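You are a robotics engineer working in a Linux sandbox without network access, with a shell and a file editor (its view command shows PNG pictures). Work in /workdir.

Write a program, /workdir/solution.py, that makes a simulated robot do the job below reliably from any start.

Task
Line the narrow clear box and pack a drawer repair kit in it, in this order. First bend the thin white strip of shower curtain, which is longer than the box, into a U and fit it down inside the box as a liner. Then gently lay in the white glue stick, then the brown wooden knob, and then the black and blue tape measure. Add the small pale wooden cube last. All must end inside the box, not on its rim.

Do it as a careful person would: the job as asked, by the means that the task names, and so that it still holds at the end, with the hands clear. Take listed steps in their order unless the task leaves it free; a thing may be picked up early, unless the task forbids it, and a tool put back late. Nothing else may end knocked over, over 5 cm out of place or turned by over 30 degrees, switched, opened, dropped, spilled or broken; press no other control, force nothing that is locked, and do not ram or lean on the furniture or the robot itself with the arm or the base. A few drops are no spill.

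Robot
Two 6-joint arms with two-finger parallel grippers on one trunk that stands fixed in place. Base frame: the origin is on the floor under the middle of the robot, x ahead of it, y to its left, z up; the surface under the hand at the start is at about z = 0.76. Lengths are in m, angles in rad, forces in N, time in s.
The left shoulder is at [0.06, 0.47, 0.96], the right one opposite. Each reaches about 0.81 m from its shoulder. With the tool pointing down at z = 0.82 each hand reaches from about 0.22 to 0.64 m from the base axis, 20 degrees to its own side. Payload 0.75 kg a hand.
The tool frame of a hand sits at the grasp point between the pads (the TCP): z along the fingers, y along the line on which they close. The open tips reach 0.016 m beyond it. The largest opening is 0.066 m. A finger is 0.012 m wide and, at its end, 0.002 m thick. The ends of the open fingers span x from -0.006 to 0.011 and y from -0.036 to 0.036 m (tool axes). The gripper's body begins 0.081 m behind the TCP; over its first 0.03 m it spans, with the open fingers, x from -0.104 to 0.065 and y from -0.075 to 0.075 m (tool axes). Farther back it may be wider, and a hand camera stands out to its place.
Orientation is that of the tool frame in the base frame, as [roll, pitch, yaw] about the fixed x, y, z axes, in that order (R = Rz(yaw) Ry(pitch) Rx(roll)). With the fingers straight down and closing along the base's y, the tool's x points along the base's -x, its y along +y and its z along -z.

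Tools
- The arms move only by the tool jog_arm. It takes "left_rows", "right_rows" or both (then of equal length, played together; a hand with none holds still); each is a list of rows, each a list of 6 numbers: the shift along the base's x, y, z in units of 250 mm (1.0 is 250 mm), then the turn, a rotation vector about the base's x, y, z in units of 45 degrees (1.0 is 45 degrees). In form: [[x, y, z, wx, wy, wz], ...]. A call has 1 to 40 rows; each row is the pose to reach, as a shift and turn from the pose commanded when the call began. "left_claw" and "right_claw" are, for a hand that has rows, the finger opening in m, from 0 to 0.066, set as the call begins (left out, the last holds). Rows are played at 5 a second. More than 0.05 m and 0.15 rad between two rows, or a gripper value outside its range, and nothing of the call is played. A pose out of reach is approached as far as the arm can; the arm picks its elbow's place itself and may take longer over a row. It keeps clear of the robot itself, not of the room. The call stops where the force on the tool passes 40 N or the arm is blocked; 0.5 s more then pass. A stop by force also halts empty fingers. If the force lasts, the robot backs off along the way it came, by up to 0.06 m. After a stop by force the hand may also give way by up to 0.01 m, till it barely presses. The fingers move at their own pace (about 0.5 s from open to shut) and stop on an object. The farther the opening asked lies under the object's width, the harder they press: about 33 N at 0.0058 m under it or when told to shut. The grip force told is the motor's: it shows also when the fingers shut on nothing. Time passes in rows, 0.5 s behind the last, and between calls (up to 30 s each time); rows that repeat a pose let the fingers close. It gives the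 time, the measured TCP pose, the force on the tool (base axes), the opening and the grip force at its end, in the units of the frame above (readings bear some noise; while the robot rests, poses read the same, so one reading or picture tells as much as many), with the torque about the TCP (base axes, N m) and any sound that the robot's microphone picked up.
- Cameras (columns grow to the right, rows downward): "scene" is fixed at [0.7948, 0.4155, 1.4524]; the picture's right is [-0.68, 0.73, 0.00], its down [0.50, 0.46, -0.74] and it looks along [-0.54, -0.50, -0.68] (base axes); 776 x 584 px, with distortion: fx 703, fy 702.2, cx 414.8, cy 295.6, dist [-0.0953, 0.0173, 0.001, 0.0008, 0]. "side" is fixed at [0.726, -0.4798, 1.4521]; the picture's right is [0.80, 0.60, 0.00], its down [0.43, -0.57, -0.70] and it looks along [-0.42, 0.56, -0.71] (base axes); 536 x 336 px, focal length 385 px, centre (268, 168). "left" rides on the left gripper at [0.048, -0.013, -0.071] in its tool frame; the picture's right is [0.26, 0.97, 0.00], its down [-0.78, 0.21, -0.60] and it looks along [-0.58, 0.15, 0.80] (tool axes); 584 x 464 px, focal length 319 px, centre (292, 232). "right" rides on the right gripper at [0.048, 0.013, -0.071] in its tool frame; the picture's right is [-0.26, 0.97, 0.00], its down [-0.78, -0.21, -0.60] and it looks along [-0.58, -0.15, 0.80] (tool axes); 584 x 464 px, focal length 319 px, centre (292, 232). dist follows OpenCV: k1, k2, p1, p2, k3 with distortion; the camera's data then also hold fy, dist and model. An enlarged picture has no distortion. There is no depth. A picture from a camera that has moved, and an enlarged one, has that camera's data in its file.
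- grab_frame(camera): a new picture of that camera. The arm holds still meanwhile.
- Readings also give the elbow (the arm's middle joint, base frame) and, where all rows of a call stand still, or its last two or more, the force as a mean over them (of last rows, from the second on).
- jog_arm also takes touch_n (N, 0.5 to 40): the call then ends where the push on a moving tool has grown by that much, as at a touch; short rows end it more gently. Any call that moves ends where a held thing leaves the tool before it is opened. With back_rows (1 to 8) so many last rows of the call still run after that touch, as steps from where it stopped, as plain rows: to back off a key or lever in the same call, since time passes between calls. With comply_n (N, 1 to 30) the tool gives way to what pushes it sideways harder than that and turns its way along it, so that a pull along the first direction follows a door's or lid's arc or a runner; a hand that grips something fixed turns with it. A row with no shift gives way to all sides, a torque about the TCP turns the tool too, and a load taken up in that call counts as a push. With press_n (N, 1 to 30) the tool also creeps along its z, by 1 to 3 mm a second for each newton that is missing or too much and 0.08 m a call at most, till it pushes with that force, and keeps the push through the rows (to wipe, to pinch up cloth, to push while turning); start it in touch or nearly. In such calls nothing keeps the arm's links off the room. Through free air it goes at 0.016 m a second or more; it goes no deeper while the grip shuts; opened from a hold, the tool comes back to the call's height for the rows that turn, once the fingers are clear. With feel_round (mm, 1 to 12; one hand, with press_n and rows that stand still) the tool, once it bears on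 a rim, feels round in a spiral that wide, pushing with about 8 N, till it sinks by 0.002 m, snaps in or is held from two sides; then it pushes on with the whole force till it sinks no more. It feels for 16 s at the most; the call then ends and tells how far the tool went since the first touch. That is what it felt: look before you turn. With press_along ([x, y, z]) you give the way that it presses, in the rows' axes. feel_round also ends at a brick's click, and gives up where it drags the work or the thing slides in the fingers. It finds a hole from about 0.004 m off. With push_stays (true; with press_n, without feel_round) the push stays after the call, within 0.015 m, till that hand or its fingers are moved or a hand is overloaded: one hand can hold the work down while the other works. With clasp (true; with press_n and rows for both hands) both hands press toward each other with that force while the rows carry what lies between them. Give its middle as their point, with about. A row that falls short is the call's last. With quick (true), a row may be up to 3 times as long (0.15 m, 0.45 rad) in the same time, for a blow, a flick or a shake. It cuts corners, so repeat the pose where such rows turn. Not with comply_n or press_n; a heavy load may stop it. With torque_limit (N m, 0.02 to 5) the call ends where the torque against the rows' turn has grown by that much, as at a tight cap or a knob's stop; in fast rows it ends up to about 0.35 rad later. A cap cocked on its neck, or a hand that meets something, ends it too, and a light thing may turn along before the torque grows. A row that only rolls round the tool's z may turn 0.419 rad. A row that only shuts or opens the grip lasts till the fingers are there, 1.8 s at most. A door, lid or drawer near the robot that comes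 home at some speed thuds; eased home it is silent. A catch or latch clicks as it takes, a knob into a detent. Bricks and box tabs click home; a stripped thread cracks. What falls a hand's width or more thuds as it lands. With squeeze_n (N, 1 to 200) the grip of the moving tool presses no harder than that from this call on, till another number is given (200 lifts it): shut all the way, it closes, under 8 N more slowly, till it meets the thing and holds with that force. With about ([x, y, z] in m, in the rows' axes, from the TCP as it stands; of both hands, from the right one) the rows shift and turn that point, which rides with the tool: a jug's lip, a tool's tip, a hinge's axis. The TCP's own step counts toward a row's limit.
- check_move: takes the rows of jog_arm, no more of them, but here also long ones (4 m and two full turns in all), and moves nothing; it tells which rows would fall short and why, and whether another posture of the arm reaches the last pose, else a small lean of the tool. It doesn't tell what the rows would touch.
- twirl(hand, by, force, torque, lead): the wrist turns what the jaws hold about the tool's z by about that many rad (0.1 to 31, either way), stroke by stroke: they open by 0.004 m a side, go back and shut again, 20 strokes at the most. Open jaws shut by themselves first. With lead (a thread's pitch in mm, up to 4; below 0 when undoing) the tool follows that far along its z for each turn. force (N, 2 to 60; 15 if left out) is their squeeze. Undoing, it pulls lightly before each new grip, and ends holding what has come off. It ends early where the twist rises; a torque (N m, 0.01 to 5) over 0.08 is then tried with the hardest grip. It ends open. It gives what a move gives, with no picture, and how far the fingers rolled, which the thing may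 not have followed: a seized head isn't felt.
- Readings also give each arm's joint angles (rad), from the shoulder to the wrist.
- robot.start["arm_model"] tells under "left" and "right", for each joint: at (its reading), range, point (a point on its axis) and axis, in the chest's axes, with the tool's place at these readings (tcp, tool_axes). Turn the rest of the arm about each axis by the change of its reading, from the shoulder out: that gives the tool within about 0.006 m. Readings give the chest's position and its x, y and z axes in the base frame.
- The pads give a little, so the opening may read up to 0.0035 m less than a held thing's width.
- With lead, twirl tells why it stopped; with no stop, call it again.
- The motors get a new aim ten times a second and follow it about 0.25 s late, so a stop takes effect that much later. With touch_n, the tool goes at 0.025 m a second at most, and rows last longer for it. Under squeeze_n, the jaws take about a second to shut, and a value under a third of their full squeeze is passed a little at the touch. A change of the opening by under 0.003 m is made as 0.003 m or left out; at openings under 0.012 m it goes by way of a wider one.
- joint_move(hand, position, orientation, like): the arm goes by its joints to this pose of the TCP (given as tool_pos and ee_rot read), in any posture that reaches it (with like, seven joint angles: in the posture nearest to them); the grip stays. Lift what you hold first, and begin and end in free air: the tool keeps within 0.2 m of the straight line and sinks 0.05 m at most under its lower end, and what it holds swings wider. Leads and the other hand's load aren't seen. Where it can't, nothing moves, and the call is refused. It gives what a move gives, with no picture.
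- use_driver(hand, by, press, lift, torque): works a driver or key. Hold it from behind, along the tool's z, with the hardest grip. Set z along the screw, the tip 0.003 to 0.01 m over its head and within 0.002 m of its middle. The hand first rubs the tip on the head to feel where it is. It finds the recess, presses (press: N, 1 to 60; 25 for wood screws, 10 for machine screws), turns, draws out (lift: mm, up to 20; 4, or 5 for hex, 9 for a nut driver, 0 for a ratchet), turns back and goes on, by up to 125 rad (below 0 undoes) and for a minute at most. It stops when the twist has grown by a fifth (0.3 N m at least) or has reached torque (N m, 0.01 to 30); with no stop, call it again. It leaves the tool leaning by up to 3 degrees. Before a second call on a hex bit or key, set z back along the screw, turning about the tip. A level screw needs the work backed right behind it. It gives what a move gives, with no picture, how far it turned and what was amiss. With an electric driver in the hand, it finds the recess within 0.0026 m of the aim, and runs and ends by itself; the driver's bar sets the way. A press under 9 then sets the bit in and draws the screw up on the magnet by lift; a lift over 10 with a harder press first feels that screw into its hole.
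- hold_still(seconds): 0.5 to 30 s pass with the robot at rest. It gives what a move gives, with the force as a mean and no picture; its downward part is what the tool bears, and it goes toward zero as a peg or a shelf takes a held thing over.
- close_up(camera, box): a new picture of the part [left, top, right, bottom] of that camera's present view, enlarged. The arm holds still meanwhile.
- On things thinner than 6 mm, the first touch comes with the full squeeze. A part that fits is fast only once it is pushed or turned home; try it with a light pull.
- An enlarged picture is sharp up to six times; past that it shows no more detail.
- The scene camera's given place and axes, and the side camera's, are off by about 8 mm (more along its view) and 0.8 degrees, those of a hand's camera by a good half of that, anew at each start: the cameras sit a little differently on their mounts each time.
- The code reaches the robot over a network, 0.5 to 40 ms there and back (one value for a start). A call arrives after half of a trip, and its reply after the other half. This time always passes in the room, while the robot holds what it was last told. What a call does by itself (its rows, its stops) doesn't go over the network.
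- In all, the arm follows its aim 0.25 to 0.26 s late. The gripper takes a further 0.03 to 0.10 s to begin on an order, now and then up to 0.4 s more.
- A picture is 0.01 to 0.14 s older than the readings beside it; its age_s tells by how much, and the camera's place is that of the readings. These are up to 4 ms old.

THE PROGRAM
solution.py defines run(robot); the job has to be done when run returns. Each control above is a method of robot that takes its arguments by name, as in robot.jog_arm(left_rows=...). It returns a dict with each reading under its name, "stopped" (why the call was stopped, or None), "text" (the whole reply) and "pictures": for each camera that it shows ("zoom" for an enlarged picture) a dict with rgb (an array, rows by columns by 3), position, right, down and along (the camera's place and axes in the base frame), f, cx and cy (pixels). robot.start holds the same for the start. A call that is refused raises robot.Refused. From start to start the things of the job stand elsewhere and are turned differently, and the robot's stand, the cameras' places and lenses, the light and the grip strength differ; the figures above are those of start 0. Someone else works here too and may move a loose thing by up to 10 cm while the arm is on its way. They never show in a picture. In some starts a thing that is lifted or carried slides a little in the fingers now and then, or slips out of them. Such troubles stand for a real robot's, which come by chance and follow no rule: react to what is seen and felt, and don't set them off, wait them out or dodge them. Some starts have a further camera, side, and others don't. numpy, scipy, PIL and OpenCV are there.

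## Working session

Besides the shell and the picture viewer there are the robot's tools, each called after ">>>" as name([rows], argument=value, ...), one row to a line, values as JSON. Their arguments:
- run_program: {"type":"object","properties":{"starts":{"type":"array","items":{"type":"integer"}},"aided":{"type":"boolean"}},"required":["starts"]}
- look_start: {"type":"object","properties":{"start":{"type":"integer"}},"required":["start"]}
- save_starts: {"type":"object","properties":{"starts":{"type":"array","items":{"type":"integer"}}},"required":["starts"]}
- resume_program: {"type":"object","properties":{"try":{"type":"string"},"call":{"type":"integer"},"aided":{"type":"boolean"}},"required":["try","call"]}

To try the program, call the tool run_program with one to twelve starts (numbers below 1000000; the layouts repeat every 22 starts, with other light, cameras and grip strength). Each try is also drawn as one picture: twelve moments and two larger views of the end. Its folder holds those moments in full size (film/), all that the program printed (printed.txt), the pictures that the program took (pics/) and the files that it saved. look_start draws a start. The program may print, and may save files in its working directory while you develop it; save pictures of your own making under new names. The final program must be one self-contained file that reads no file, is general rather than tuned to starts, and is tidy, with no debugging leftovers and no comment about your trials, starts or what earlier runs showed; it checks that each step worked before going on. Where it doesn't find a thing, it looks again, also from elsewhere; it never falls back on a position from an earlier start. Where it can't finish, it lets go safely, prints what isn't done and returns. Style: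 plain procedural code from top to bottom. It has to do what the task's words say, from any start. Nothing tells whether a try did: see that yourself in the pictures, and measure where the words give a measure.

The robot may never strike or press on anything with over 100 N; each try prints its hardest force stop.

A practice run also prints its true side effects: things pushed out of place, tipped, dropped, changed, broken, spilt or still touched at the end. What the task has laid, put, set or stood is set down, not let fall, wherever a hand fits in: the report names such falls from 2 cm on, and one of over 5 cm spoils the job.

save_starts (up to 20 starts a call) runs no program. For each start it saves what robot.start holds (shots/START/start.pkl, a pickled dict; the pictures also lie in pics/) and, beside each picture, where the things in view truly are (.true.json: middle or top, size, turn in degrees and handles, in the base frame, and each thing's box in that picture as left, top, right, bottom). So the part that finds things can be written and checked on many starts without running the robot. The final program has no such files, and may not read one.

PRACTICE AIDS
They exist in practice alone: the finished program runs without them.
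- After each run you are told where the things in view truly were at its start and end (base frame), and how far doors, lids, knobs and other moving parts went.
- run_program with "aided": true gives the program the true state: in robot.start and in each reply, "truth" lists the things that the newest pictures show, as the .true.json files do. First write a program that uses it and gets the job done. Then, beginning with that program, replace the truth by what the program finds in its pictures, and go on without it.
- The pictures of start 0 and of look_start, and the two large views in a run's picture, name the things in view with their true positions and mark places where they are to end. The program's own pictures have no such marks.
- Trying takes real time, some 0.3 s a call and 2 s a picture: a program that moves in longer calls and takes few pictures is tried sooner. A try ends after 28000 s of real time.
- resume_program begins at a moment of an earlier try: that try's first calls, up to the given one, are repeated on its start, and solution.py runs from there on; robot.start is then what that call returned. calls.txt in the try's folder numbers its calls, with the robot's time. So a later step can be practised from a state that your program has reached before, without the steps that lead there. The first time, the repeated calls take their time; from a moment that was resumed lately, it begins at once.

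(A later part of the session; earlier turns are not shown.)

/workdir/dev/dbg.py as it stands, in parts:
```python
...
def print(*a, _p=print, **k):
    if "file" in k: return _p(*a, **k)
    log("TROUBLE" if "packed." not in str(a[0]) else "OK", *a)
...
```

```bash
cd /workdir; cat src/20_arm.py; cat src/70_liner.py
```

```text
# ---------------------------------------------------------------- arms

def make_arm(start, hand):
    """The arm's geometry, with no joint offsets or camera shift known yet."""
    model, chest = start["arm_model"][hand], np.array(start["chest position"])
    return dict(at=np.array(model["at"])[JOINTS], point=np.array(model["point"])[JOINTS] + chest,
                axis=unit(np.array(model["axis"])[JOINTS]), range=np.array(model["range"])[JOINTS],
                tcp=np.array(model["tcp"]) + chest, axes=upright(np.array(model["tool_axes"]).T),
                error=np.zeros(12), play=np.zeros(6))


def forward(arm, q):
    """Place, axes and Jacobian of the tool at these joint angles."""
    R, shift, axes, points = np.eye(3), np.zeros(3), [], []
    for step, point, axis in zip(turn(arm["axis"] * (q - arm["at"])[:, None]), arm["point"], arm["axis"]):
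        axes.append(R @ axis)
        points.append(R @ point + shift)
        shift, R = shift + R @ (point - step @ point), R @ step
    p, axes = R @ arm["tcp"] + shift, np.array(axes)
    return p, R @ arm["axes"], np.vstack([np.cross(axes, p - np.array(points)).T, axes.T])


def inverse(arm, p, R, q):
    """Joint angles near q that give this pose, or None."""
    for _ in range(40):
        at, axes, J = forward(arm, q)
        miss = np.r_[p - at, turn_of(R @ axes.T)]
        if np.abs(miss).max() < 2e-5:
            return q
        step = np.linalg.solve(J.T @ J + 1e-5 * np.eye(6), J.T @ miss)
        q = q + step * min(1.0, 0.4 / np.abs(step).max())
        q[2] = max(q[2], 0.1)
    return None


def read_joints(hand):
    """The joint angles as the motors read them, refined by the finer reading of the tool's pose."""
    reply = state["reply"]
    q = np.array(reply[hand + "_joint angles"])[JOINTS]
    R = Rotation.from_euler("xyz", reply[hand + "_ee_rot"]).as_matrix()
    at, axes, J = forward(state[hand], q)
    miss = np.r_[(np.array(reply[hand + "_tool_pos"]) - at) * 10, turn_of(R @ axes.T)]
    J = J * np.array([10, 10, 10, 1, 1, 1])[:, None]
    return q + np.linalg.solve(J.T @ J + np.eye(6), J.T @ miss)


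def tool_pose(hand):
    """Where the tool truly is."""
    return forward(state[hand], read_joints(hand) + state[hand]["error"][:6])[:2]


def gap(hand):
    return state["reply"][hand + "_finger_gap"]


def posture(hand, p, R, near=None, elbow=0.5):
    """The readings that put the tool truly at this pose, or None where that is at the edge of the arm's reach."""
    arm = state[hand]
    if near is None:
        out = p - arm["point"][0]
        yaw = np.arctan2(R[1, 1], R[0, 1]) - np.pi / 2
        swing = -SIDE[hand] * np.arctan2(out[1], out[0])
        roll = swing + SIDE[hand] * yaw
        near = np.array([swing, 0.3, 1.4, 0.0, 1.4, np.arctan2(np.sin(roll), np.cos(roll))])
    q = inverse(arm, p, R, near + arm["error"][:6])
    if q is None:
        return None
    q = q - arm["error"][:6]
    inside = np.all(q > arm["range"][:, 0] + 0.08) and np.all(q < arm["range"][:, 1] - 0.08)
    return q if inside and q[2] > elbow else None


def play(hand, path, claw=None, pressing=False, **options):
    """Run through these joint readings, each joint led by as much as its friction makes it trail."""
    arm = state[hand]
    for first in range(0, len(path), 22):      # so few that no call turns the tool half round
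        q = before = read_joints(hand)
        origin, axes, _ = forward(arm, q + arm["play"])
        lead, rows = arm["play"], [np.zeros(6)]
        for target in path[first:first + 22]:
            most = FRICTION + STRAIN * np.linalg.norm((forward(arm, target)[0] - arm["point"][0])[:2])
            lead = np.clip(lead + 8 * (target - q), -most, most)
            q = target
            p, R, _ = forward(arm, q + lead)
            row = np.r_[p - origin, turn_of(R @ axes.T)]
            step = row - rows[-1]
            parts = int(max(np.linalg.norm(step[:3]) / 0.048, np.linalg.norm(step[3:]) / 0.145)) + 1
            rows += [row - step * k / parts for k in range(parts - 1, -1, -1)]
        call = {hand + "_rows": (np.array(rows[1:41]) / np.repeat([0.25, np.pi / 4], 3)).tolist(), **options}
        if claw is not None:
            call[hand + "_claw"] = float(claw)
        reply = state["reply"] = state["robot"].jog_arm(**call)
        now = read_joints(hand)
        if reply["stopped"] or "approached as far" in reply["text"]:
            arm["play"] = np.zeros(6)
            return reply["stopped"] or "out of reach"
        arm["play"] = q + lead - now
        if not pressing:
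            arm["play"] = np.where(np.abs(now - before) > 0.004, lead, np.clip(arm["play"], -most, most))
    return None


def line(hand, poses, step):
    """Joint readings along straight lines through these poses, by the joints where a line leaves the reach."""
    q, (p0, R0), path = read_joints(hand), tool_pose(hand), []
    for p1, R1 in poses:
        w = turn_of(R1 @ R0.T)
        count = int(max(np.linalg.norm(p1 - p0) / step, np.linalg.norm(w) / (4 * step))) + 1
        part = [q]
        for k in np.arange(1, count + 1) / count:
            part.append(posture(hand, p0 + k * (p1 - p0), turn(k * w) @ R0, part[-1], elbow=0.4))
            if part[-1] is None or np.abs(part[-1] - part[-2]).max() > 0.5:
                end = posture(hand, p1, R1, elbow=0.4)
                if end is None:
                    raise Trouble("a place is out of the %s arm's reach" % hand)
                part = list(np.linspace(q, end, max(count, int(np.abs(end - q).max() / 0.08) + 1) + 1))
                break
        path += part[1:]
        q, p0, R0 = path[-1], p1, R1
    return path


def move(hand, p, R, step=0.03, within=None, **options):
    """Move straight to a pose and, if asked, correct it till it is that near. Returns why it stopped, or None."""
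    stopped = play(hand, line(hand, [(p, R)], step), **options)
    before = np.inf
    for _ in range(4 if within else 0):
        at, axes = tool_pose(hand)
        miss = max(np.linalg.norm(p - at), 0.1 * np.linalg.norm(turn_of(R @ axes.T)))
        if stopped or miss < within or at[2] - p[2] > max(0.003, 0.7 * before):     # something holds it up
            break
        stopped, before = play(hand, line(hand, [(p, R)], step)), miss
    return stopped


def grip(hand, opening, rows=3, **options):
    """Set the fingers while the arm keeps its command."""
    call = {hand + "_rows": [[0.0] * 6] * rows, hand + "_claw": min(float(opening), OPEN)}
    before = read_joints(hand)
    state["reply"] = state["robot"].jog_arm(**call, **options)
    state[hand]["play"] = state[hand]["play"] + before - read_joints(hand)



# ---------------------------------------------------------------- the liner

PINCH, MARGIN = 0.026, 0.005    # opening from which the strip is gathered up, and how far from its end
NO_FOLD = 0.0008                # shut fingers that read less hold none of it
# Ways of the fingertips, as their place along the box and their height over the table.
DRAPE = [   # with the hand's backward tilt: hangs the strip's free end past the far rim and draws it down into a U
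    (0.09, 0.26, 1.05), (0.09, 0.195, 1.05), (0.045, 0.176, 0.87), (0.005, 0.156, 0.7), (-0.022, 0.118, 0.5),
    (-0.04, 0.068, 0.26), (-0.038, 0.044, 0.15), (-0.057, 0.052, 0.05)]
TUCK = [    # presses the near end to the wall and strokes it down toward the corner
    (-0.02, 0.09), (-0.02, 0.042), (-0.054, 0.04), (-0.049, 0.024), (-0.025, 0.03)]


def at_tips(tips, R):
    return tips - R @ TIP, R


def pinch_pose(name, strip, end, flip, lean):
    """The tool's pose for gathering up one end of the strip, with the corners of the fingertips on the table."""
    along = end * strip["R"][:, 0]
    R = tool_axes(np.arctan2(along[1], along[0]) + flip * np.pi / 2, lean)
    tips = strip["p"] - along * (SHAPES[name][:, 0].max() - MARGIN - PINCH / 2) + 0.005 * abs(np.sin(lean)) * UP
    return at_tips(tips + FLOOR * over_box(tips) * UP, R)


def hang_pose(name, strip, end, flip, lean):
    """The tool's pose when the gathered end is lifted so far that the strip hangs free."""
    p, R = pinch_pose(name, strip, end, flip, lean)
    return p + 0.26 * UP + 0.08 * (name == "strip") * end * strip["R"][:, 0], R


def lengthwise(hand):
    """The direction along the box that leads away from this hand's shoulder."""
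    along = state["things"]["box"]["R"][:, 0]
    return -SIDE[hand] * np.sign(along[1]) * along


def drape_poses(hand, flip, lean):
    """The tool's poses on the strip's way over the box and into it, and their cost."""
    box, away = state["things"]["box"], lengthwise(hand)
    R = tool_axes(np.arctan2(away[1], away[0]) + flip * np.pi / 2, lean)
    poses, total = [], 0.0
    for along, height, tilt in DRAPE:
        options, costs = [], []
        for more in (0.0, 0.15, 0.3, 0.45, -0.15, -0.3):    # inside the box it tilts about the rim's level
            tips = box["p"] + (along + max(0.0, RIM - height) * np.tan(more)) * away + height * UP
            options.append(at_tips(tips, turn(np.cross(away, UP) * (tilt + more)) @ R))
            costs.append(strain(hand, *options[-1]) + (more / 0.2) ** 2)
        poses.append(options[np.argmin(costs)])
        total += min(costs) / 3
        if total == np.inf:
            break
    return poses, total


def plan_liner(name, missed):
    """The hand, the strip's end, the side of the hand's camera and the lean with which the lining goes best."""
    best, plan, strip, shell = np.inf, None, state["things"][name], hand_points(PINCH)
    for hand, end, flip, lean in itertools.product(HANDS, (1, -1), (1, -1), (0.35, 0.5, 0.25, -0.35)):
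        p, R = pinch_pose(name, strip, end, flip, lean)
        room = clearance(p + shell @ R.T, state["things"])
        cost = ((abs(lean) - 0.35) / 0.05) ** 2 + 3 * (lean < 0)
        cost += (max(0.0, 0.008 - room) / 0.002) ** 2 + strain(hand, p, R)
        cost += 20 * sum(np.linalg.norm(p - each) < 0.025 for each in missed)
        if name == "strip":
            cost += 30 * (p[0] > strip["p"][0])      # the near end lies flat and gathers best
        else:
            cost += 40 * (1 - strip["sides"][1 + end])
        if cost < best and room > 0:
            cost += strain(hand, *hang_pose(name, strip, end, flip, lean)) / 3
            cost += min(drape_poses(hand, flip, 0.4 * lean)[1], 100.0)
            if cost < best:
                best, plan = cost, (hand, end, flip, lean)
    if plan is None:
        raise Trouble("no arm reaches an end of the strip")
    return plan


def pinch_strip(name, hand, end, flip, lean):
    """Gather up the strip's end and lift it till it hangs."""
    things = state["things"]
    stand_by(other(hand), things[name]["p"])
    p, R = pinch_pose(name, things[name], end, flip, lean)
    travel(hand, p, R, claw=PINCH)
    go(hand, p + 0.04 * UP, R, within=0.003)
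    if name == "strip" and not still_there(name, [look(hand), look(other(hand))]):
        raise Trouble("the strip is not where it was")
    p, R = pinch_pose(name, things[name], end, flip, lean)
    go(hand, p + 0.015 * UP, R, within=0.0015, step=0.015)
    go(hand, p - 0.007 * UP, R, step=0.005, pressing=True)
    grip(hand, 0.0, rows=6)
    top = hang_pose(name, things[name], end, flip, lean)[0]
    go(hand, p + 0.18 * (top - p), R, step=0.01)
    if gap(hand) < NO_FOLD:
        grip(hand, PINCH)
        raise Trouble("the fingers did not get a fold of the strip")
    state["held"] = dict(name=name, hand=hand, width=0.0001, home=things[name], flip=flip, lean=lean)
    go(hand, top, R, step=0.02)


def spread_strip():
    """Draw the held strip out flat on a free part of the table, and let it go."""
    held, things, home = state["held"], state["things"], state["spread"]
    hand, end = held["hand"], np.sign(home["R"][0, 0])
    area = np.mgrid[-0.11:0.111:0.01, -0.05:0.051:0.01, 0.01:0.02].reshape(3, -1).T @ home["R"].T
    for shift, lean in itertools.product(np.arange(0, 0.7, 0.02), (held["lean"], 0.6, -0.35)):
        place = dict(home, p=home["p"] + [0, shift, 0])
        p, R = pinch_pose("strip", place, end, held["flip"], lean)
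        poses = [(p + back * end * home["R"][:, 0] + height * UP, R)
                 for back, height in ((0.18, 0.25), (0.18, 0.2), (0.09, 0.105), (0.0, 0.012))]
        if clearance(place["p"] + area, things) > 0.005 and all(strain(hand, *pose) < np.inf for pose in poses):
            break
    else:
        raise Trouble("there is no room to lay the strip down")
    stand_by(other(hand), place["p"])
    rise(hand, 0.25)
    for pose in poses:
        go(hand, *pose, step=0.015)
    state["held"], things[held["name"]] = None, place
    grip(hand, PINCH)


def trace_strip(view, start, end, across):
    """How far across the line from start to end the strip lies at its start, and how clearly both its edges show."""
    offset, drift, sag = (grid.reshape(-1, 1, 1) for grid in np.meshgrid(
        np.arange(-0.045, 0.046, 0.0015), np.arange(-0.01, 0.011, 0.002), np.arange(-0.008, 0.025, 0.008)))
    t = np.linspace(0, 1, 20)[:, None]
    path = start + offset * across + t * (end - start + (drift - 0.6 * offset) * across - sag * UP)
    image = smooth(cue(view, "strip"), view["free"], 1.0)
    inside, outside = (np.array([sample_at(image, project(view, path + side * half * across)) for side in (-1, 1)])
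                       for half in (0.028, 0.032))
    scores = np.tanh((inside - outside) / STEP["strip"]).mean(axis=2)
    best = scores.sum(axis=0).argmax()
    return offset.flat[best], scores[:, best].min()


def skew_on_rim(hand, flip):
    """How far the held strip lies off the middle of the far rim, toward the hand's camera. None if the box is gone."""
    view, (p, R), away = look(other(hand)), tool_pose(hand), lengthwise(hand)
    across, tips = flip * np.cross(UP, away), p + R @ TIP
    rim = state["things"]["box"]["p"] + 0.077 * away + RIM * UP
    offset, clear = trace_strip(view, rim, rim + 0.6 * (tips - rim), across)
    bend = rim + offset * across
    for place in (tips, bend + 0.03 * away - 0.05 * UP):
        hide(view, np.array([each + side * 0.03 * across for each in (place, bend) for side in (-1, 1)]))
    return (offset, clear) if still_there("box", [view]) else None


def astray(offset, clear, early):
    """Whether the strip has to be laid over the rim anew: early on at any doubt, later only if it is plainly off."""
    return abs(offset) > 0.009 or clear < 0.6 if early else abs(offset) > 0.018 and clear > 0.6


def drape(hand, flip, lean):
    """Lay the hanging strip over the box's far rim, lean the hand till it lies straight there, and draw it down."""
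    twisted = 0
    for _ in range(5):
        poses, cost = drape_poses(hand, flip, lean)
        if cost == np.inf:
            raise Trouble("the box is out of the %s arm's reach" % hand)
        for k, pose in enumerate(poses):
            go(hand, *pose, step=0.009 if k else 0.02, within=None if k in (1, 2, 4) else 0.003)
            if k in (3, 5):
                skew = skew_on_rim(hand, flip)
                if skew is None or astray(*skew, early=k == 3):
                    break
                poses[k + 1:] = drape_poses(hand, flip, lean)[0][k + 1:] or poses[k + 1:]
        else:
            return
        for pose in poses[k - 1::-1]:
            go(hand, *pose, step=0.012)
        if skew is None:
            find_box_again(hand)
            continue
        twisted += int(skew[1] < 0.6) + int(skew[1] < 0.25)
        if twisted > 1:
            break
        leans = np.linspace(lean + np.clip(skew[0] / 0.11, -0.25, 0.25), lean, 4)
        lean = next((each for each in leans if drape_poses(hand, flip, each)[1] < np.inf), lean)
    raise Trouble("the strip does not lie straight over the box")


def free_strip(hand):
    """Let go of the strip and lift the fingers off it; shut again, they tell whether its fold has clung to them."""
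    state["held"], state["things"]["strip"] = None, state["things"]["box"]
    at, axes = tool_pose(hand)
    for opening in (0.012, 0.018, PINCH):
        grip(hand, opening, rows=4)
        go(hand, at + 0.012 * UP, axes, step=0.006)
        go(hand, at + 0.04 * UP, axes, step=0.008, claw=opening + 0.014)
        grip(hand, 0.0, rows=4)
        if gap(hand) < NO_FOLD:
            return
        go(hand, at, axes, step=0.008, within=0.003)
    grip(hand, PINCH)
    raise Trouble("the strip clings to the fingers")


def tuck_in(away):
    """With the hand that reaches best, stroke the strip's end, which the pinch has creased, against the box's wall."""
    box, ways = state["things"]["box"]["p"], []
    for hand, flip, tilt in itertools.product(HANDS, (1, -1), (0.0, 0.15, 0.3, 0.45)):
        R = turn(np.cross(UP, away) * tilt) @ tool_axes(np.arctan2(away[1], away[0]) + flip * np.pi / 2)
        poses = [at_tips(box + along * away + height * UP, R) for along, height in TUCK]
        ways.append((np.mean([strain(hand, *pose) for pose in poses]) + (tilt / 0.15) ** 2, hand, poses))
    cost, hand, poses = min(ways, key=lambda way: way[0])
    if cost < np.inf:
        stand_by(other(hand), box)
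        travel(hand, *poses[0], claw=0.0)
        for pose in poses:
            go(hand, *pose, step=0.008, within=0.003)


def check_liner(first):
    """See that the strip runs along the middle of the box's floor; where one hand can't, the other looks."""
    for hand in (first, other(first)):
        stand_by(other(hand), state["things"]["box"]["p"])
        view, away = inspect(hand)[0], lengthwise(hand)
        floor = state["things"]["box"]["p"] + FLOOR * UP
        offset, clear = trace_strip(view, floor + 0.055 * away, floor - 0.015 * away, np.cross(UP, away))
        if abs(offset) < 0.012 and clear > 0.55:
            return
    raise Trouble("the strip does not lie along the box's floor")


def line_box():
    """Lay the strip into the box as a U. Where that fails, it is spread out on the table and taken up anew."""
    things, name, missed = state["things"], "strip", []
    state["spread"] = things[name]
    for _ in range(8):
        try:
            hand, end, flip, lean = plan_liner(name, missed)
            missed.append(pinch_pose(name, things[name], end, flip, lean)[0])
            pinch_strip(name, hand, end, flip, lean)
            if name == "strip":
                stand_by(other(hand), things["box"]["p"])
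                drape(hand, flip, 0.4 * lean)
                free_strip(hand)
                tuck_in(lengthwise(hand))
                return check_liner(hand)
        except Trouble as trouble:
            print("Lining the box:", trouble)
        if state["held"]:
            try:
                spread_strip()
            except Trouble as trouble:
                if state["held"]:
                    raise
                print("Laying the strip down:", trouble)
        name = search(name, shapes=STRIPS)
    raise Trouble("the strip could not be laid in")
```

```bash
cd /workdir; cat src/10_head.py; cat src/80_pack.py
```

```text
"""Line the clear box with the strip of curtain, then pack the glue stick, the knob, the tape measure and the cube.

The hands' cameras first look over the table. Their pictures calibrate the arms and show where the things are: each
thing's outline is fitted to the edges in them. One hand then gathers up an end of the strip, hangs the other end over
the box's far rim and draws it down into a U. The kit follows piece by piece. Each piece and the box are looked at
again just before the hand comes down, and each piece is lowered till something bears it.

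A pose is a place p and a matrix R of axes, in the base frame. The arms' softness is made up for joint by joint.
"""
import itertools

import cv2
import numpy as np
from scipy import ndimage, optimize
from scipy.spatial import ConvexHull
from scipy.spatial.transform import Rotation

HANDS = ("right", "left")
SIDE = {"right": -1.0, "left": 1.0}
UP = np.array([0.0, 0.0, 1.0])
DOWN = np.diag([-1.0, 1.0, -1.0])         # fingers straight down, closing along the base's y
OPEN = 0.066
TIP = np.array([0.0032, 0.0, 0.016])      # middle of the fingertips in the tool frame
JOINTS = [0, 1, 3, 4, 5, 6]               # the readings hold a dummy third joint
FRICTION = np.array([2.5, 8.0, 6.0, 2.0, 3.5, 2.5]) * 1e-3    # rad that a joint trails its command
STRAIN = np.array([0.0, 0.028, 0.0, 0.0, 0.0, 0.0])            # and so much more for each metre of reach

state = {}   # the robot, its last readings, the arms' models and what is known of the table


class Trouble(Exception):
    """A step that could not be done."""


def turn(vector):
    return Rotation.from_rotvec(vector).as_matrix()


def turn_of(matrix):
    return Rotation.from_matrix(matrix).as_rotvec()


def unit(v):
    return v / np.linalg.norm(v, axis=-1, keepdims=True)


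def heading(yaw):
    return np.array([np.cos(yaw), np.sin(yaw), 0.0])


def upright(matrix):
    u, _, v = np.linalg.svd(matrix)
    return u @ v



# ---------------------------------------------------------------- packing

def take(name, plan):
    """Come down over a thing, see that it is there, and grip it."""
    hand, hold, things = plan["hand"], plan["hold"], state["things"]
    state["tried"].append((name, hand, plan["lean"]))
    stand_by(other(hand), things[name]["p"])
    note(name, plan["take"])
    p, R = grip_pose(hold, things[name])
    travel(hand, p, R, claw=plan["take"]["opening"])
    hover = (body(name, things[name])[:, 2].max() - (p + R @ TIP)[2] + 0.015) * way_out(R)
    for back in (0.0, 0.06):
        go(hand, within_reach(hand, p + hover + back * R @ [0.25, 0, -1], R), R, within=0.002, step=0.02)
        if still_there(name, [look(hand)]):
            break
    else:
        raise Trouble("the %s is not where it was" % name)
    p, R = grip_pose(hold, things[name])
    aside = hold["wedge"] * things[name]["R"][:, 2]     # what is too wide to straddle is taken from its round end
    go(hand, p + aside + hover, R, within=0.0015, step=0.02)
    go(hand, p + aside + 0.006 * way_out(R), R, within=0.0015, step=0.008)
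    go(hand, p - aside / 2, R, step=0.006)
    grip(hand, 0.0, rows=5)
    if abs(gap(hand) - hold["width"]) > 0.005:
        grip(hand, plan["take"]["opening"])
        raise Trouble("the fingers did not shut on the %s" % name)
    state["held"] = dict(hold, name=name, hand=hand, width=gap(hand), home=things[name])


def in_fingers():
    """The pose of the held thing."""
    held = state["held"]
    p, R = tool_pose(held["hand"])
    return dict(p=p - R @ held["R"].T @ held["p"], R=R @ held["R"].T)


def check_hold(views):
    """Where the pictures show that the thing has slid down in the fingers, go by its new place in them."""
    held, thing, ways = state["held"], in_fingers(), np.eye(6)[:3]
    stays = fit(held["name"], views, thing["p"], thing["R"], 0.003, ways)
    slid = fit(held["name"], views, thing["p"] - 0.012 * UP, thing["R"], 0.012, ways * [0.25, 0.25, 1, 1, 1, 1])
    drop = thing["p"][2] - slid["p"][2]
    if shows(held["name"], slid) and drop > 0.004 and slid["clear"] > stays["clear"] - 0.01:
        held["p"] = held["p"] + drop * UP @ thing["R"]


def release(goal):
    """Let go of the held thing, which stands in about this pose, and draw back."""
    held = state["held"]
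    hand, (p, R) = held["hand"], grip_pose(held, goal)
    state["held"], state["things"][held["name"]] = None, goal.get("rest", goal)
    grip(hand, gap(hand) + RELEASE, rows=4)
    go(hand, p + 0.075 * way_out(R), R, step=0.012)


def lower(goal):
    """Let the held thing down toward this pose till something bears it, and release it."""
    held = state["held"]
    hand, (p, R) = held["hand"], grip_pose(held, goal)
    for height in (0.04, 0.027, 0.016, 0.007, 0.0):
        aim = p + height * way_out(R) + (height > 0) * goal.get("aside", 0.0)
        for more in (0.0, 0.004) if height > 0.01 else (0.0,):      # friction alone may hold the arm back at first
            go(hand, aim - more * way_out(R), R, step=0.008, pressing=True)
            left = (tool_pose(hand)[0] - p) @ way_out(R)
            if left < height + 0.005:
                break
        else:
            go(hand, *tool_pose(hand))
            break
        if height:
            go(hand, aim, R, within=0.0015)
    if left > 0.03:
        raise Trouble("something is in the %s's way" % held["name"])
    release(goal)


def stand_up(flat):
    """Draw the held tape measure into this pose on the table, and tip it up onto its base."""
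    held = state["held"]
    for angle in np.linspace(0, np.pi / 2, 7):
        go(held["hand"], *grip_pose(held, tipped_up(flat, angle)), step=0.01, pressing=True)
    release(tipped_up(flat))


def set_down(goal):
    """Stand the held thing on the table in this pose."""
    hand, (p, R) = state["held"]["hand"], grip_pose(state["held"], goal)
    stand_by(other(hand), p)
    travel(hand, p, R)
    go(hand, p + 0.05 * way_out(R), R, within=0.003, step=0.015)
    lower(goal)


def put(name):
    """Bring the held thing over its place in the box, see that the box is there, and lower it."""
    held, things = state["held"], state["things"]
    hand = held["hand"]

    def plan():
        goal = best_grip(hand, name, held, box_goals(name, things, state["layout"]), held["width"] + RELEASE, things)
        if goal["cost"] == np.inf:
            raise Trouble("the %s arm can't bring the %s to its place" % (hand, name))
        return goal

    stand_by(other(hand), things["box"]["p"])
    for _ in range(3):
        p, R = grip_pose(held, plan())
        travel(hand, p + 0.07 * way_out(R), R)
        go(hand, p + 0.07 * way_out(R), R, within=0.003, step=0.012)
        views = [look(other(hand)), look(hand)]
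        things[name] = in_fingers()
        if still_there("box", views):
            check_hold(views)
            goal = plan()
            p, R = grip_pose(held, goal)
            go(hand, p + 0.07 * way_out(R), R, within=0.002, step=0.012)
            return lower(goal)
        find_box_again(hand)
    raise Trouble("the box does not stay in its place")


def in_box(name):
    return over_box(middle(name, state["things"][name]))


def check_packed(name, hand):
    """See that a thing that was let go in the box is in it."""
    things, views = state["things"], inspect(hand)
    if name == "stick":     # it hardly shows on the liner, but it would anywhere else
        box = things["box"]["p"][:2]
        found = find(name, views, box - 0.12, box + 0.12)
        if found and not over_box(middle(name, found)):
            search(name)
    elif not still_there(name, views):
        try:
            search(name)
        except Trouble:
            print("The %s was let go in the box and is not on the table, but it does not show clearly." % name)
    if not in_box(name):
        raise Trouble("the %s is not in the box" % name)


def pack(name):
    """Bring a thing into the box. After any trouble it is looked for anew, and the move is planned again."""
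    things = state["things"]
    for _ in range(7):
        try:
            plan = plan_move(name, things, state["layout"])
            if in_box(name) and (name != "knob" or plan["cost"] == np.inf):
                return state["packed"].append(name)
            if plan["cost"] == np.inf:
                raise Trouble("no arm can bring the %s into the box" % name)
            take(name, plan)
            if plan["hold"]["wedge"]:
                stand_up(plan["put"]["flat"])
            else:
                put(name)
                check_packed(name, plan["hand"])
                return state["packed"].append(name)
        except Trouble as trouble:
            print("Packing the %s:" % name, trouble)
        if state["held"]:
            set_down(state["held"]["home"])
        search(name)
    raise Trouble("the %s could not be packed" % name)


# ---------------------------------------------------------------- the job

def look_over_table():
    """Calibrate the arms and find the box, the strip and the kit."""
    views = survey()
    if not calibrate(views):
        views += survey()
        if not calibrate(views):
            raise Trouble("the arms could not be calibrated")
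    views = [prepare(view) for view in views]
    for name in ("box", "strip", *TURNS):
        found = find(name, views)
        if found:
            note(name, found)
    for name in ("box", "strip", *TURNS):
        if name not in state["things"]:
            search(name)


def let_go():
    """Put down what is held, if that can be done, then loosen both hands and lift them clear."""
    held, failures = state["held"], (Trouble, state["robot"].Refused)
    try:
        if held and held["name"] in STRIPS:
            spread_strip()
        elif held:
            set_down(held["home"])
    except failures as trouble:
        print("Putting down the %s:" % held["name"], trouble)
    state["held"] = None
    for hand in HANDS:
        try:
            grip(hand, gap(hand) + 2 * RELEASE)
            rise(hand)
        except failures as trouble:
            print("Taking the %s hand away:" % hand, trouble)


def run(robot):
    state.update(robot=robot, reply=robot.start, things={}, packed=[], tried=[], held=None)
    for hand in HANDS:
        state[hand] = make_arm(robot.start, hand)
    to_do = ["liner", *TURNS]
    try:
        look_over_table()
        line_box()
        to_do.remove("liner")
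        state["layout"] = min(itertools.product((1, -1), repeat=2), key=packing_cost)
        for name in TURNS:
            pack(name)
            to_do.remove(name)
        for hand in HANDS:
            stand_by(hand, state["things"]["box"]["p"])
        print("The box is lined and packed.")
    except (Trouble, robot.Refused) as trouble:
        let_go()
        print("Stopped, as %s. Not in the box: %s." % (trouble, ", ".join(to_do) or "nothing"))
```

```bash
cd /workdir; cmp solution.py dev/final_v7.py && cat > solution.py <<'E'
def run(robot):
    s = robot.start
    print("stopped:", s.get("stopped"))
    for k in s:
        if "force" in k or "tool_pos" in k or "gap" in k: print(k, s[k])
    print(s.get("text", "")[:600])
E
```

```text
(no output)
```

>>> resume_program(try="061_start1012", call=85)

```text
start 1012: the program ran to its end; ended at 115 s after 0 calls; force stops 0; side effects: curtain scrap is still touched; picture: runs/062_start1012/film.png
truly, at the start (base frame, m): shower curtain scrap middle [0.37, -0.2, 0.761], its own corners [[0.264, -0.178, 0.76], [0.268, -0.238, 0.76], [0.476, -0.222, 0.76], [0.472, -0.162, 0.76]], 100% lying open; ring box top [0.4, 0.0, 0.764], turned -90.0 degrees; glue stick middle [0.28, 0.0, 0.774], turned 0.0 degrees; old wooden knob middle [0.42, 0.259, 0.773], turned -31.0 degrees; tape measure middle [0.333, 0.239, 0.793], turned -162.0 degrees; wooden block middle [0.459, -0.262, 0.772], turned -40.0 degrees; ring box middle [0.4, 0.0, 0.79], turned -90.0 degrees; trial board middle [0.28, 0.0, 0.764], turned -90.0 degrees; gem cluster middle [0.524, -0.178, 0.763], turned -15.0 degrees; gem cluster middle [0.552, -0.116, 0.763], turned -70.0 degrees; clear gem middle [0.528, 0.063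, 0.767], turned -137.0 degrees; clear gem middle [0.549, 0.047, 0.767], turned -8.0 degrees; clear gem middle [0.536, 0.088, 0.767], turned 155.0 degrees; white dish middle [0.555, 0.075, 0.773], turned -90.0 degrees; clear gem middle [0.557, 0.071, 0.767], turned -133.0 degrees; gem cluster middle [0.537, -0.337, 0.763], turned 40.0 degrees
truly, at the end (base frame, m): shower curtain scrap middle [0.359, -0.21, 0.762], its own corners [[0.266, -0.185, 0.762], [0.264, -0.22, 0.762], [0.456, -0.248, 0.76], [0.463, -0.188, 0.76]], 94% lying open; ring box top [0.4, 0.0, 0.764], turned -90.0 degrees; glue stick middle [0.28, 0.0, 0.774], turned 0.0 degrees; old wooden knob middle [0.42, 0.259, 0.773], turned -31.0 degrees; tape measure middle [0.333, 0.239, 0.793], turned -162.0 degrees; wooden block middle [0.459, -0.262, 0.772], turned -40.0 degrees; ring box middle [0.4, 0.0, 0.79], turned -90.0 degrees; trial board middle [0.28, 0.0, 0.764], turned -90.0 degrees; gem cluster middle [0.524, -0.178, 0.763], turned -15.0 degrees; gem cluster middle [0.537, -0.337, 0.763], turned 40.0 degrees; gem cluster middle [0.552, -0.116, 0.763], turned -70.0 degrees; orange gem middle [0.53, 0.242, 0.767], turned 91.0 degrees; black gem middle [0.532, 0.205, 0.767], turned 67.0 degrees; black gem middle [0.552, 0.231, 0.767], turned -136.0 degrees; blue dish middle [0.555, 0.225, 0.773], turned -90.0 degrees; blue gem middle [0.563, 0.252, 0.767], turned -90.0 degrees
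stopped: None
left_tool_pos [0.3681, 0.2689, 1.0282]
left_contact_force [-4.4, 2.6, -0.1]
left_mean force [-3.82, 2.75, 0.15]
left_finger_gap 0.0661
left_gripper_force 0.0
right_tool_pos [0.2814, -0.199, 0.7763]
right_contact_force [-1.5, -0.4, 21.4]
right_mean force [-1.4, -0.39, 21.79]
right_finger_gap 0.0018
right_gripper_force 8.4
time_s: 115.1
left_tool_pos: [0.3681, 0.2689, 1.0282]
left_ee_rot: [-3.105, 0.002, 1.547]
left_contact_force: [-4.4, 2.6, -0.1]
left_mean force: [-3.82, 2.75, 0.15]
left_ft_torque: [0.05, 0.11, 0.05]
left_finger_gap: 0.0661
left_gripper_force: 0.0
left_joint angles: [0.567, 0.052, 0.0, 1.614, 0.019, 1.504, -1.03]
left_elbow: [0.123, 0.43, 1.2559]
right_tool_pos: [0.2814, -0.199, 0.7763]
right_ee_rot: [3.117, 0.305, 1.618]
right_contact_force: [-1.5, -0.4, 21.4]
right_mean force: [-1.4, -0.39, 21.79]
right_ft_torque: [-0.26, 0.04, 0.08]
right_finger_gap: 0.0018
right_gripper_force: 8.4
right_jo
```

```bash
cd /workdir; cat runs/062_start1012/printed.txt | tail -5; for s in 061_start1012 061_start1013 061_start1014 061_start1018 061_start1019 059_start1001 059_start1000 059_start1002; do echo $s; awk 'NR>=72 && NR<=96 {printf "%s:%.1f%s ", $1,$2-p,substr($4,1,1)} {p=$2} END{print ""}' runs/$s/calls.txt; done; grep -n "def go" -A22 src/*.py
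```

```text
right_mean force: [-1.4, -0.39, 21.79]
right_ft_torque: [-0.26, 0.04, 0.08]
right_finger_gap: 0.0018
right_gripper_force: 8.4
right_jo
061_start1012
72:1.0h 73:0.0g 74:30.1j 75:3.8j 76:1.1j 77:0.7j 78:1.0h 79:0.0g 80:1.1h 81:0.0g 82:1.1j 83:0.9j 84:1.5j 85:6.5j 86:1.6j 87:2.9j 88:5.0j 89:0.9j 90:1.9j 91:1.8j 92:1.7j 93:1.0h 94:0.0g 95:1.4j 96:1.5j 
061_start1013
72:1.0h 73:0.0g 74:29.0j 75:3.8j 76:1.1j 77:1.1h 78:0.0g 79:1.0h 80:0.0g 81:1.1j 82:0.8j 83:1.5j 84:1.9j 85:1.5j 86:3.0j 87:5.4j 88:0.9j 89:2.0j 90:1.7j 91:1.8j 92:1.0h 93:0.0g 94:1.4j 95:1.6j 96:1.7j 
061_start1014
72:1.0h 73:0.0g 74:30.7j 75:3.7j 76:1.2j 77:1.0h 78:0.0g 79:1.1h 80:0.0g 81:1.0j 82:1.6j 83:2.5j 84:1.6j 85:2.9j 86:5.0j 87:0.9j 88:2.1j 89:1.7j 90:1.8j 91:1.0h 92:0.0g 93:1.4j 94:1.7j 95:1.7j 96:1.1j 
061_start1018
72:1.0h 73:0.0g 74:28.7j 75:3.8j 76:1.2j 77:0.7j 78:1.0h 79:0.0g 80:1.1h 81:0.0g 82:1.1j 83:1.7j 84:6.5j 85:1.6j 86:2.9j 87:5.0j 88:0.9j 89:0.8j 90:2.1j 91:1.8j 92:1.8j 93:1.0h 94:0.0g 95:1.9j 96:1.9j 
061_start1019
72:1.0h 73:0.0g 74:28.0j 75:3.7j 76:1.1j 77:1.0h 78:0.1g 79:1.0h 80:0.0g 81:1.0j 82:1.5j 83:2.4j 84:1.5j 85:2.9j 86:5.0j 87:0.9j 88:1.9j 89:1.7j 90:1.8j 91:1.0h 92:0.0g 93:1.7j 94:1.5j 95:1.7j 96:1.5j 
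059_start1001
72:1.0h 73:0.0g 74:30.2j 75:3.7j 76:1.2j 77:1.0h 78:0.0g 79:1.0h 80:0.0g 81:1.1j 82:1.5j 83:6.5j 84:1.5j 85:2.9j 86:5.0j 87:0.9j 88:2.2j 89:1.7j 90:1.7j 91:1.0h 92:0.0g 93:1.5j 94:1.5j 95:1.7j 96:1.0j 
059_start1000
72:1.0h 73:0.0g 74:27.9j 75:3.9j 76:1.1j 77:1.1h 78:0.0g 79:1.0h 80:0.1g 81:1.0j 82:0.7j 83:0.7j 84:0.8j 85:1.5j 86:2.3j 87:1.5j 88:3.0j 89:5.0j 90:1.3j 91:1.9j 92:1.7j 93:1.6j 94:1.0h 95:0.0g 96:1.8j 
059_start1002
72:1.0h 73:0.1g 74:28.2j 75:3.7j 76:1.1j 77:1.1h 78:0.0g 79:1.1h 80:0.0g 81:1.1j 82:1.5j 83:2.3j 84:1.6j 85:3.0j 86:5.0j 87:1.5j 88:1.0j 89:2.2j 90:1.8j 91:1.7j 92:1.0h 93:0.1g 94:1.4j 95:1.5j 96:1.7j 
src/60_track.py:9:def go(hand, p, R, **options):
src/60_track.py-10-    """Move, and see that the arm got there and that what is held is still in the fingers.
src/60_track.py-11-
src/60_track.py-12-    A move that ended early is taken up again, unless the hand met something."""
src/60_track.py-13-    for _ in range(4):
src/60_track.py-14-        stopped, held = move(hand, p, R, **options) or "", state["held"]
src/60_track.py-15-        if held and gap(held["hand"]) < 0.75 * held["width"]:
src/60_track.py-16-            state["held"], state["things"][held["name"]] = None, dict(held["home"], p=tool_pose(held["hand"])[0])
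src/60_track.py-17-            grip(held["hand"], held["width"] + 0.02)
src/60_track.py-18-            raise Trouble("the %s slipped out of the fingers" % held["name"])
src/60_track.py-19-        friction = "force" in stopped and read_joints(hand)[2] < 0.8     # it reads as a great force in a stretched arm
src/60_track.py-20-        if not (friction or "left the tool" in stopped or stopped == "out of reach"):
src/60_track.py-21-            break
src/60_track.py-22-    if stopped:
src/60_track.py-23-        raise Trouble("the %s arm was stopped: %s" % (hand, stopped))
src/60_track.py-24-
src/60_track.py-25-
src/60_track.py-26-def within_reach(hand, p, R):
src/60_track.py-27-    """This place of the tool, drawn toward the shoulder as far as the arm needs to reach it."""
src/60_track.py-28-    inward = unit((state[hand]["point"][0] - p) * [1, 1, 0])
src/60_track.py-29-    return next((at for at in p + np.arange(0, 0.1, 0.01)[:, None] * inward if posture(hand, at, R) is not None), p)
src/60_track.py-30-
src/60_track.py-31-
```

>>> resume_program(try="061_start1012", call=315)

```text
start 1012: the program ran to its end; ended at 379 s after 0 calls; force stops 1, the hardest at 40 N; side effects: none; picture: runs/063_start1012/film.png
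truly, at the start (base frame, m): shower curtain scrap middle [0.37, -0.2, 0.761], its own corners [[0.264, -0.178, 0.76], [0.268, -0.238, 0.76], [0.476, -0.222, 0.76], [0.472, -0.162, 0.76]], 100% lying open; ring box top [0.4, 0.0, 0.764], turned -90.0 degrees; glue stick middle [0.28, 0.0, 0.774], turned 0.0 degrees; old wooden knob middle [0.42, 0.259, 0.773], turned -31.0 degrees; tape measure middle [0.333, 0.239, 0.793], turned -162.0 degrees; wooden block middle [0.459, -0.262, 0.772], turned -40.0 degrees; ring box middle [0.4, 0.0, 0.79], turned -90.0 degrees; trial board middle [0.28, 0.0, 0.764], turned -90.0 degrees; gem cluster middle [0.524, -0.178, 0.763], turned -15.0 degrees; gem cluster middle [0.552, -0.116, 0.763], turned -70.0 degrees; clear gem middle [0.528, 0.063, 0.767], turned -137.0 degrees; clear gem middle [0.549, 0.047, 0.767], turned -8.0 degrees; clear gem middle [0.536, 0.088, 0.767], turned 155.0 degrees; white dish middle [0.555, 0.075, 0.773], turned -90.0 degrees; clear gem middle [0.557, 0.071, 0.767], turned -133.0 degrees; gem cluster middle [0.537, -0.337, 0.763], turned 40.0 degrees
truly, at the end (base frame, m): shower curtain scrap middle [0.4, -0.009, 0.777], its own corners [[0.377, -0.071, 0.823], [0.421, -0.071, 0.819], [0.428, 0.061, 0.798], [0.373, 0.064, 0.796]], 71% lying open; ring box top [0.399, 0.0, 0.764], turned -90.0 degrees; glue stick middle [0.379, 0.002, 0.77], turned 1.0 degrees; old wooden knob middle [0.405, -0.04, 0.778], turned -41.0 degrees; tape measure middle [0.402, 0.019, 0.798], turned 93.0 degrees; wooden block middle [0.404, -0.039, 0.803], turned 1.0 degrees; ring box middle [0.399, 0.0, 0.79], turned -90.0 degrees; orange gem middle [0.53, 0.242, 0.767], turned 91.0 degrees; gem cluster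 middle [0.537, -0.337, 0.763], turned 40.0 degrees; black gem middle [0.532, 0.205, 0.767], turned 67.0 degrees; gem cluster middle [0.524, -0.178, 0.763], turned -15.0 degrees; black gem middle [0.552, 0.231, 0.767], turned -136.0 degrees; blue dish middle [0.555, 0.225, 0.773], turned -90.0 degrees; blue gem middle [0.563, 0.252, 0.767], turned -90.0 degrees; orange gem middle [0.559, 0.209, 0.767], turned -83.0 degrees; green dish middle [0.555, 0.375, 0.773], turned -90.0 degrees
stopped: None
left_tool_pos [0.3666, 0.2741, 1.0415]
left_contact_force [2.5, -2.1, -0.8]
left_finger_gap 0.0655
left_gripper_force 0.0
right_tool_pos [0.3711, -0.2642, 1.0383]
right_contact_force [13.1, 9.3, 3.5]
right_finger_gap 0.0658
right_gripper_force 0.1
time_s: 379.1
left_tool_pos: [0.3666, 0.2741, 1.0415]
left_ee_rot: [-3.128, -0.002, 1.561]
left_contact_force: [2.5, -2.1, -0.8]
left_ft_torque: [0.03, -0.03, 0.02]
left_finger_gap: 0.0655
left_gripper_force: 0.0
left_joint angles: [0.565, 0.024, 0.0, 1.604, 0.005, 1.525, -1.018]
left_elbow: [0.116, 0.4341, 1.2581]
right_tool_pos: [0.3711, -0.2642, 1.0383]
right_ee_rot: [-3.119, 0.047, -1.679]
right_contact_force: [13.1, 9.3, 3.5]
right_ft_torque: [0.14, -0.34, -0.05]
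right_finger_gap: 0.0658
right_gripper_force: 0.1
right_joint angles: [0.572, 0.016, 0.0, 1.625, 0.021, 1.454, -0.892]
right_el
```

>>> resume_program(try="061_start1012", call=130)

```text
start 1012: the program ran to its end; ended at 185 s after 0 calls; force stops 0; side effects: none; picture: runs/064_start1012/film.png
truly, at the start (base frame, m): shower curtain scrap middle [0.37, -0.2, 0.761], its own corners [[0.264, -0.178, 0.76], [0.268, -0.238, 0.76], [0.476, -0.222, 0.76], [0.472, -0.162, 0.76]], 100% lying open; ring box top [0.4, 0.0, 0.764], turned -90.0 degrees; glue stick middle [0.28, 0.0, 0.774], turned 0.0 degrees; old wooden knob middle [0.42, 0.259, 0.773], turned -31.0 degrees; tape measure middle [0.333, 0.239, 0.793], turned -162.0 degrees; wooden block middle [0.459, -0.262, 0.772], turned -40.0 degrees; ring box middle [0.4, 0.0, 0.79], turned -90.0 degrees; trial board middle [0.28, 0.0, 0.764], turned -90.0 degrees; gem cluster middle [0.524, -0.178, 0.763], turned -15.0 degrees; gem cluster middle [0.552, -0.116, 0.763], turned -70.0 degrees; clear gem middle [0.528, 0.063, 0.767], turned -137.0 degrees; clear gem middle [0.549, 0.047, 0.767], turned -8.0 degrees; clear gem middle [0.536, 0.088, 0.767], turned 155.0 degrees; white dish middle [0.555, 0.075, 0.773], turned -90.0 degrees; clear gem middle [0.557, 0.071, 0.767], turned -133.0 degrees; gem cluster middle [0.537, -0.337, 0.763], turned 40.0 degrees
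truly, at the end (base frame, m): shower curtain scrap middle [0.401, -0.01, 0.78], its own corners [[0.379, -0.074, 0.827], [0.423, -0.07, 0.824], [0.431, 0.059, 0.8], [0.376, 0.066, 0.801]], 71% lying open; ring box top [0.4, 0.0, 0.764], turned -90.0 degrees; glue stick middle [0.28, 0.0, 0.774], turned 0.0 degrees; old wooden knob middle [0.42, 0.259, 0.773], turned -31.0 degrees; tape measure middle [0.333, 0.239, 0.793], turned -162.0 degrees; wooden block middle [0.459, -0.262, 0.772], turned -40.0 degrees; ring box middle [0.4, 0.0, 0.79], turned -90.0 degrees; trial board middle [0.28, 0.0, 0.764], turned -90.0 degrees; clear gem middle [0.528, 0.063, 0.767], turned -137.0 degrees; orange gem middle [0.53, 0.242, 0.767], turned 91.0 degrees; clear gem middle [0.536, 0.088, 0.767], turned 155.0 degrees; clear gem middle [0.549, 0.047, 0.767], turned -8.0 degrees; black gem middle [0.532, 0.205, 0.767], turned 67.0 degrees; white dish middle [0.555, 0.075, 0.773], turned -90.0 degrees; black gem middle [0.552, 0.231, 0.767], turned -136.0 degrees; blue dish middle [0.555, 0.225, 0.773], turned -90.0 degrees
stopped: None
left_tool_pos [0.3686, 0.2683, 1.0262]
left_contact_force [-1.5, 0.5, -0.3]
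left_finger_gap 0.0661
left_gripper_force 0.0
right_tool_pos [0.2786, 0.0028, 0.915]
right_contact_force [9.8, 18.0, -1.1]
right_finger_gap 0.0301
right_gripper_force 0.1
time_s: 184.8
left_tool_pos: [0.3686, 0.2683, 1.0262]
left_ee_rot: [-3.103, 0.0, 1.545]
left_contact_force: [-1.5, 0.5, -0.3]
left_ft_torque: [0.02, 0.0, 0.02]
left_finger_gap: 0.0661
left_gripper_force: 0.0
left_joint angles: [0.567, 0.058, 0.0, 1.614, 0.019, 1.503, -1.031]
left_elbow: [0.125, 0.4291, 1.2561]
right_tool_pos: [0.2786, 0.0028, 0.915]
right_ee_rot: [-3.133, 0.338, -1.597]
right_contact_force: [9.8, 18.0, -1.1]
right_ft_torque: [-0.27, 0.03, 0.08]
right_finger_gap: 0.0301
right_gripper_force: 0.1
right_joint angles: [1.084, 0.429, 0.0, 1.497, 0.176, 0.915, -0.546]
right_elbow: [0
```

>>> resume_program(try="061_start1012", call=190)

```text
start 1012: the program ran to its end; ended at 252 s after 0 calls; force stops 1, the hardest at 40 N; side effects: none; picture: runs/065_start1012/film.png
truly, at the start (base frame, m): shower curtain scrap middle [0.37, -0.2, 0.761], its own corners [[0.264, -0.178, 0.76], [0.268, -0.238, 0.76], [0.476, -0.222, 0.76], [0.472, -0.162, 0.76]], 100% lying open; ring box top [0.4, 0.0, 0.764], turned -90.0 degrees; glue stick middle [0.28, 0.0, 0.774], turned 0.0 degrees; old wooden knob middle [0.42, 0.259, 0.773], turned -31.0 degrees; tape measure middle [0.333, 0.239, 0.793], turned -162.0 degrees; wooden block middle [0.459, -0.262, 0.772], turned -40.0 degrees; ring box middle [0.4, 0.0, 0.79], turned -90.0 degrees; trial board middle [0.28, 0.0, 0.764], turned -90.0 degrees; gem cluster middle [0.524, -0.178, 0.763], turned -15.0 degrees; gem cluster middle [0.552, -0.116, 0.763], turned -70.0 degrees; clear gem middle [0.528, 0.063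, 0.767], turned -137.0 degrees; clear gem middle [0.549, 0.047, 0.767], turned -8.0 degrees; clear gem middle [0.536, 0.088, 0.767], turned 155.0 degrees; white dish middle [0.555, 0.075, 0.773], turned -90.0 degrees; clear gem middle [0.557, 0.071, 0.767], turned -133.0 degrees; gem cluster middle [0.537, -0.337, 0.763], turned 40.0 degrees
truly, at the end (base frame, m): shower curtain scrap middle [0.399, -0.01, 0.778], its own corners [[0.375, -0.071, 0.824], [0.419, -0.073, 0.821], [0.428, 0.061, 0.798], [0.373, 0.064, 0.796]], 71% lying open; ring box top [0.399, 0.0, 0.764], turned -90.0 degrees; glue stick middle [0.379, 0.0, 0.77], turned 1.0 degrees; old wooden knob middle [0.42, 0.259, 0.773], turned -31.0 degrees; tape measure middle [0.333, 0.239, 0.793], turned -162.0 degrees; wooden block middle [0.459, -0.262, 0.772], turned -40.0 degrees; ring box middle [0.399, 0.0, 0.79], turned -90.0 degrees; orange gem middle [0.53, 0.242, 0.767], turned 91.0 degrees; black gem middle [0.532, 0.205, 0.767], turned 67.0 degrees; black gem middle [0.552, 0.231, 0.767], turned -136.0 degrees; blue dish middle [0.555, 0.225, 0.773], turned -90.0 degrees; blue gem middle [0.563, 0.252, 0.767], turned -90.0 degrees; orange gem middle [0.559, 0.209, 0.767], turned -83.0 degrees; black gem middle [0.579, 0.223, 0.767], turned 165.0 degrees; green dish middle [0.555, 0.375, 0.773], turned -90.0 degrees; clear gem middle [0.536, 0.088, 0.767], turned 155.0 degrees
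stopped: None
left_tool_pos [0.4198, 0.26, 0.9151]
left_contact_force [12.8, -10.5, -1.6]
left_finger_gap 0.043
left_gripper_force 0.0
right_tool_pos [0.3699, -0.264, 1.0235]
right_contact_force [1.9, 0.7, 1.5]
right_finger_gap 0.0661
right_gripper_force 0.1
time_s: 252.4
left_tool_pos: [0.4198, 0.26, 0.9151]
left_ee_rot: [3.063, 0.279, 2.959]
left_contact_force: [12.8, -10.5, -1.6]
left_ft_torque: [0.17, 0.31, 0.1]
left_finger_gap: 0.043
left_gripper_force: 0.0
left_joint angles: [0.618, 0.161, 0.0, 1.897, -0.244, 0.878, 0.581]
left_elbow: [0.147, 0.4081, 1.2471]
right_tool_pos: [0.3699, -0.264, 1.0235]
right_ee_rot: [-3.126, 0.028, -1.679]
right_contact_force: [1.9, 0.7, 1.5]
right_ft_torque: [-0.04, 0.19, 0.01]
right_finger_gap: 0.0661
right_gripper_force: 0.1
right_joint angles: [0.579, 0.03, 0.0, 1.658, 0.012, 1.424, -0.883]
right_elbow: [0.1
```

>>> resume_program(try="061_start1012", call=161)

```text
start 1012: the program ran to its end; ended at 222 s after 0 calls; force stops 0; side effects: glue stick is still touched; picture: runs/066_start1012/film.png
truly, at the start (base frame, m): shower curtain scrap middle [0.37, -0.2, 0.761], its own corners [[0.264, -0.178, 0.76], [0.268, -0.238, 0.76], [0.476, -0.222, 0.76], [0.472, -0.162, 0.76]], 100% lying open; ring box top [0.4, 0.0, 0.764], turned -90.0 degrees; glue stick middle [0.28, 0.0, 0.774], turned 0.0 degrees; old wooden knob middle [0.42, 0.259, 0.773], turned -31.0 degrees; tape measure middle [0.333, 0.239, 0.793], turned -162.0 degrees; wooden block middle [0.459, -0.262, 0.772], turned -40.0 degrees; ring box middle [0.4, 0.0, 0.79], turned -90.0 degrees; trial board middle [0.28, 0.0, 0.764], turned -90.0 degrees; gem cluster middle [0.524, -0.178, 0.763], turned -15.0 degrees; gem cluster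 middle [0.552, -0.116, 0.763], turned -70.0 degrees; clear gem middle [0.528, 0.063, 0.767], turned -137.0 degrees; clear gem middle [0.549, 0.047, 0.767], turned -8.0 degrees; clear gem middle [0.536, 0.088, 0.767], turned 155.0 degrees; white dish middle [0.555, 0.075, 0.773], turned -90.0 degrees; clear gem middle [0.557, 0.071, 0.767], turned -133.0 degrees; gem cluster middle [0.537, -0.337, 0.763], turned 40.0 degrees
truly, at the end (base frame, m): shower curtain scrap middle [0.401, -0.01, 0.78], its own corners [[0.379, -0.074, 0.827], [0.423, -0.07, 0.824], [0.431, 0.059, 0.8], [0.376, 0.066, 0.801]], 71% lying open; ring box top [0.4, 0.0, 0.764], turned -90.0 degrees; glue stick middle [0.291, -0.033, 0.837], turned 0.0 degrees; old wooden knob middle [0.42, 0.259, 0.773], turned -31.0 degrees; tape measure middle [0.333, 0.239, 0.793], turned -162.0 degrees; wooden block middle [0.459, -0.262, 0.772], turned -40.0 degrees; ring box middle [0.4, 0.0, 0.79], turned -90.0 degrees; trial board middle [0.28, 0.0, 0.764], turned -90.0 degrees; clear gem middle [0.528, 0.063, 0.767], turned -137.0 degrees; clear gem middle [0.549, 0.047, 0.767], turned -8.0 degrees; clear gem middle [0.536, 0.088, 0.767], turned 155.0 degrees; gem cluster middle [0.524, -0.178, 0.763], turned -15.0 degrees; gem cluster middle [0.552, -0.116, 0.763], turned -70.0 degrees; white dish middle [0.555, 0.075, 0.773], turned -90.0 degrees; clear gem middle [0.557, 0.071, 0.767], turned -133.0 degrees; clear gem middle [0.564, 0.093, 0.767], turned -67.0 degrees
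stopped: None
left_tool_pos [0.2934, -0.0292, 0.8514]
left_contact_force [-2.5, 1.8, -9.8]
left_finger_gap 0.0095
left_gripper_force 32.8
right_tool_pos [0.3682, -0.2658, 1.0228]
right_contact_force [-11.0, -8.0, -4.8]
right_finger_gap 0.0661
right_gripper_force 0.1
time_s: 222.0
left_tool_pos: [0.2934, -0.0292, 0.8514]
left_ee_rot: [3.119, 0.286, 1.44]
left_contact_force: [-2.5, 1.8, -9.8]
left_ft_torque: [-0.31, -0.12, 0.06]
left_finger_gap: 0.0095
left_gripper_force: 32.8
left_joint angles: [1.08, 0.642, 0.0, 1.344, 0.185, 0.916, -0.714]
left_elbow: [0.167, 0.2691, 1.1641]
right_tool_pos: [0.3682, -0.2658, 1.0228]
right_ee_rot: [-3.131, 0.028, -1.683]
right_contact_force: [-11.0, -8.0, -4.8]
right_ft_torque: [-0.06, 0.25, 0.01]
right_finger_gap: 0.0661
right_gripper_force: 0.1
right_joint angles: [0.578, 0.024, 0.0, 1.665, 0.014, 1.428, -0.885]
right_e
```

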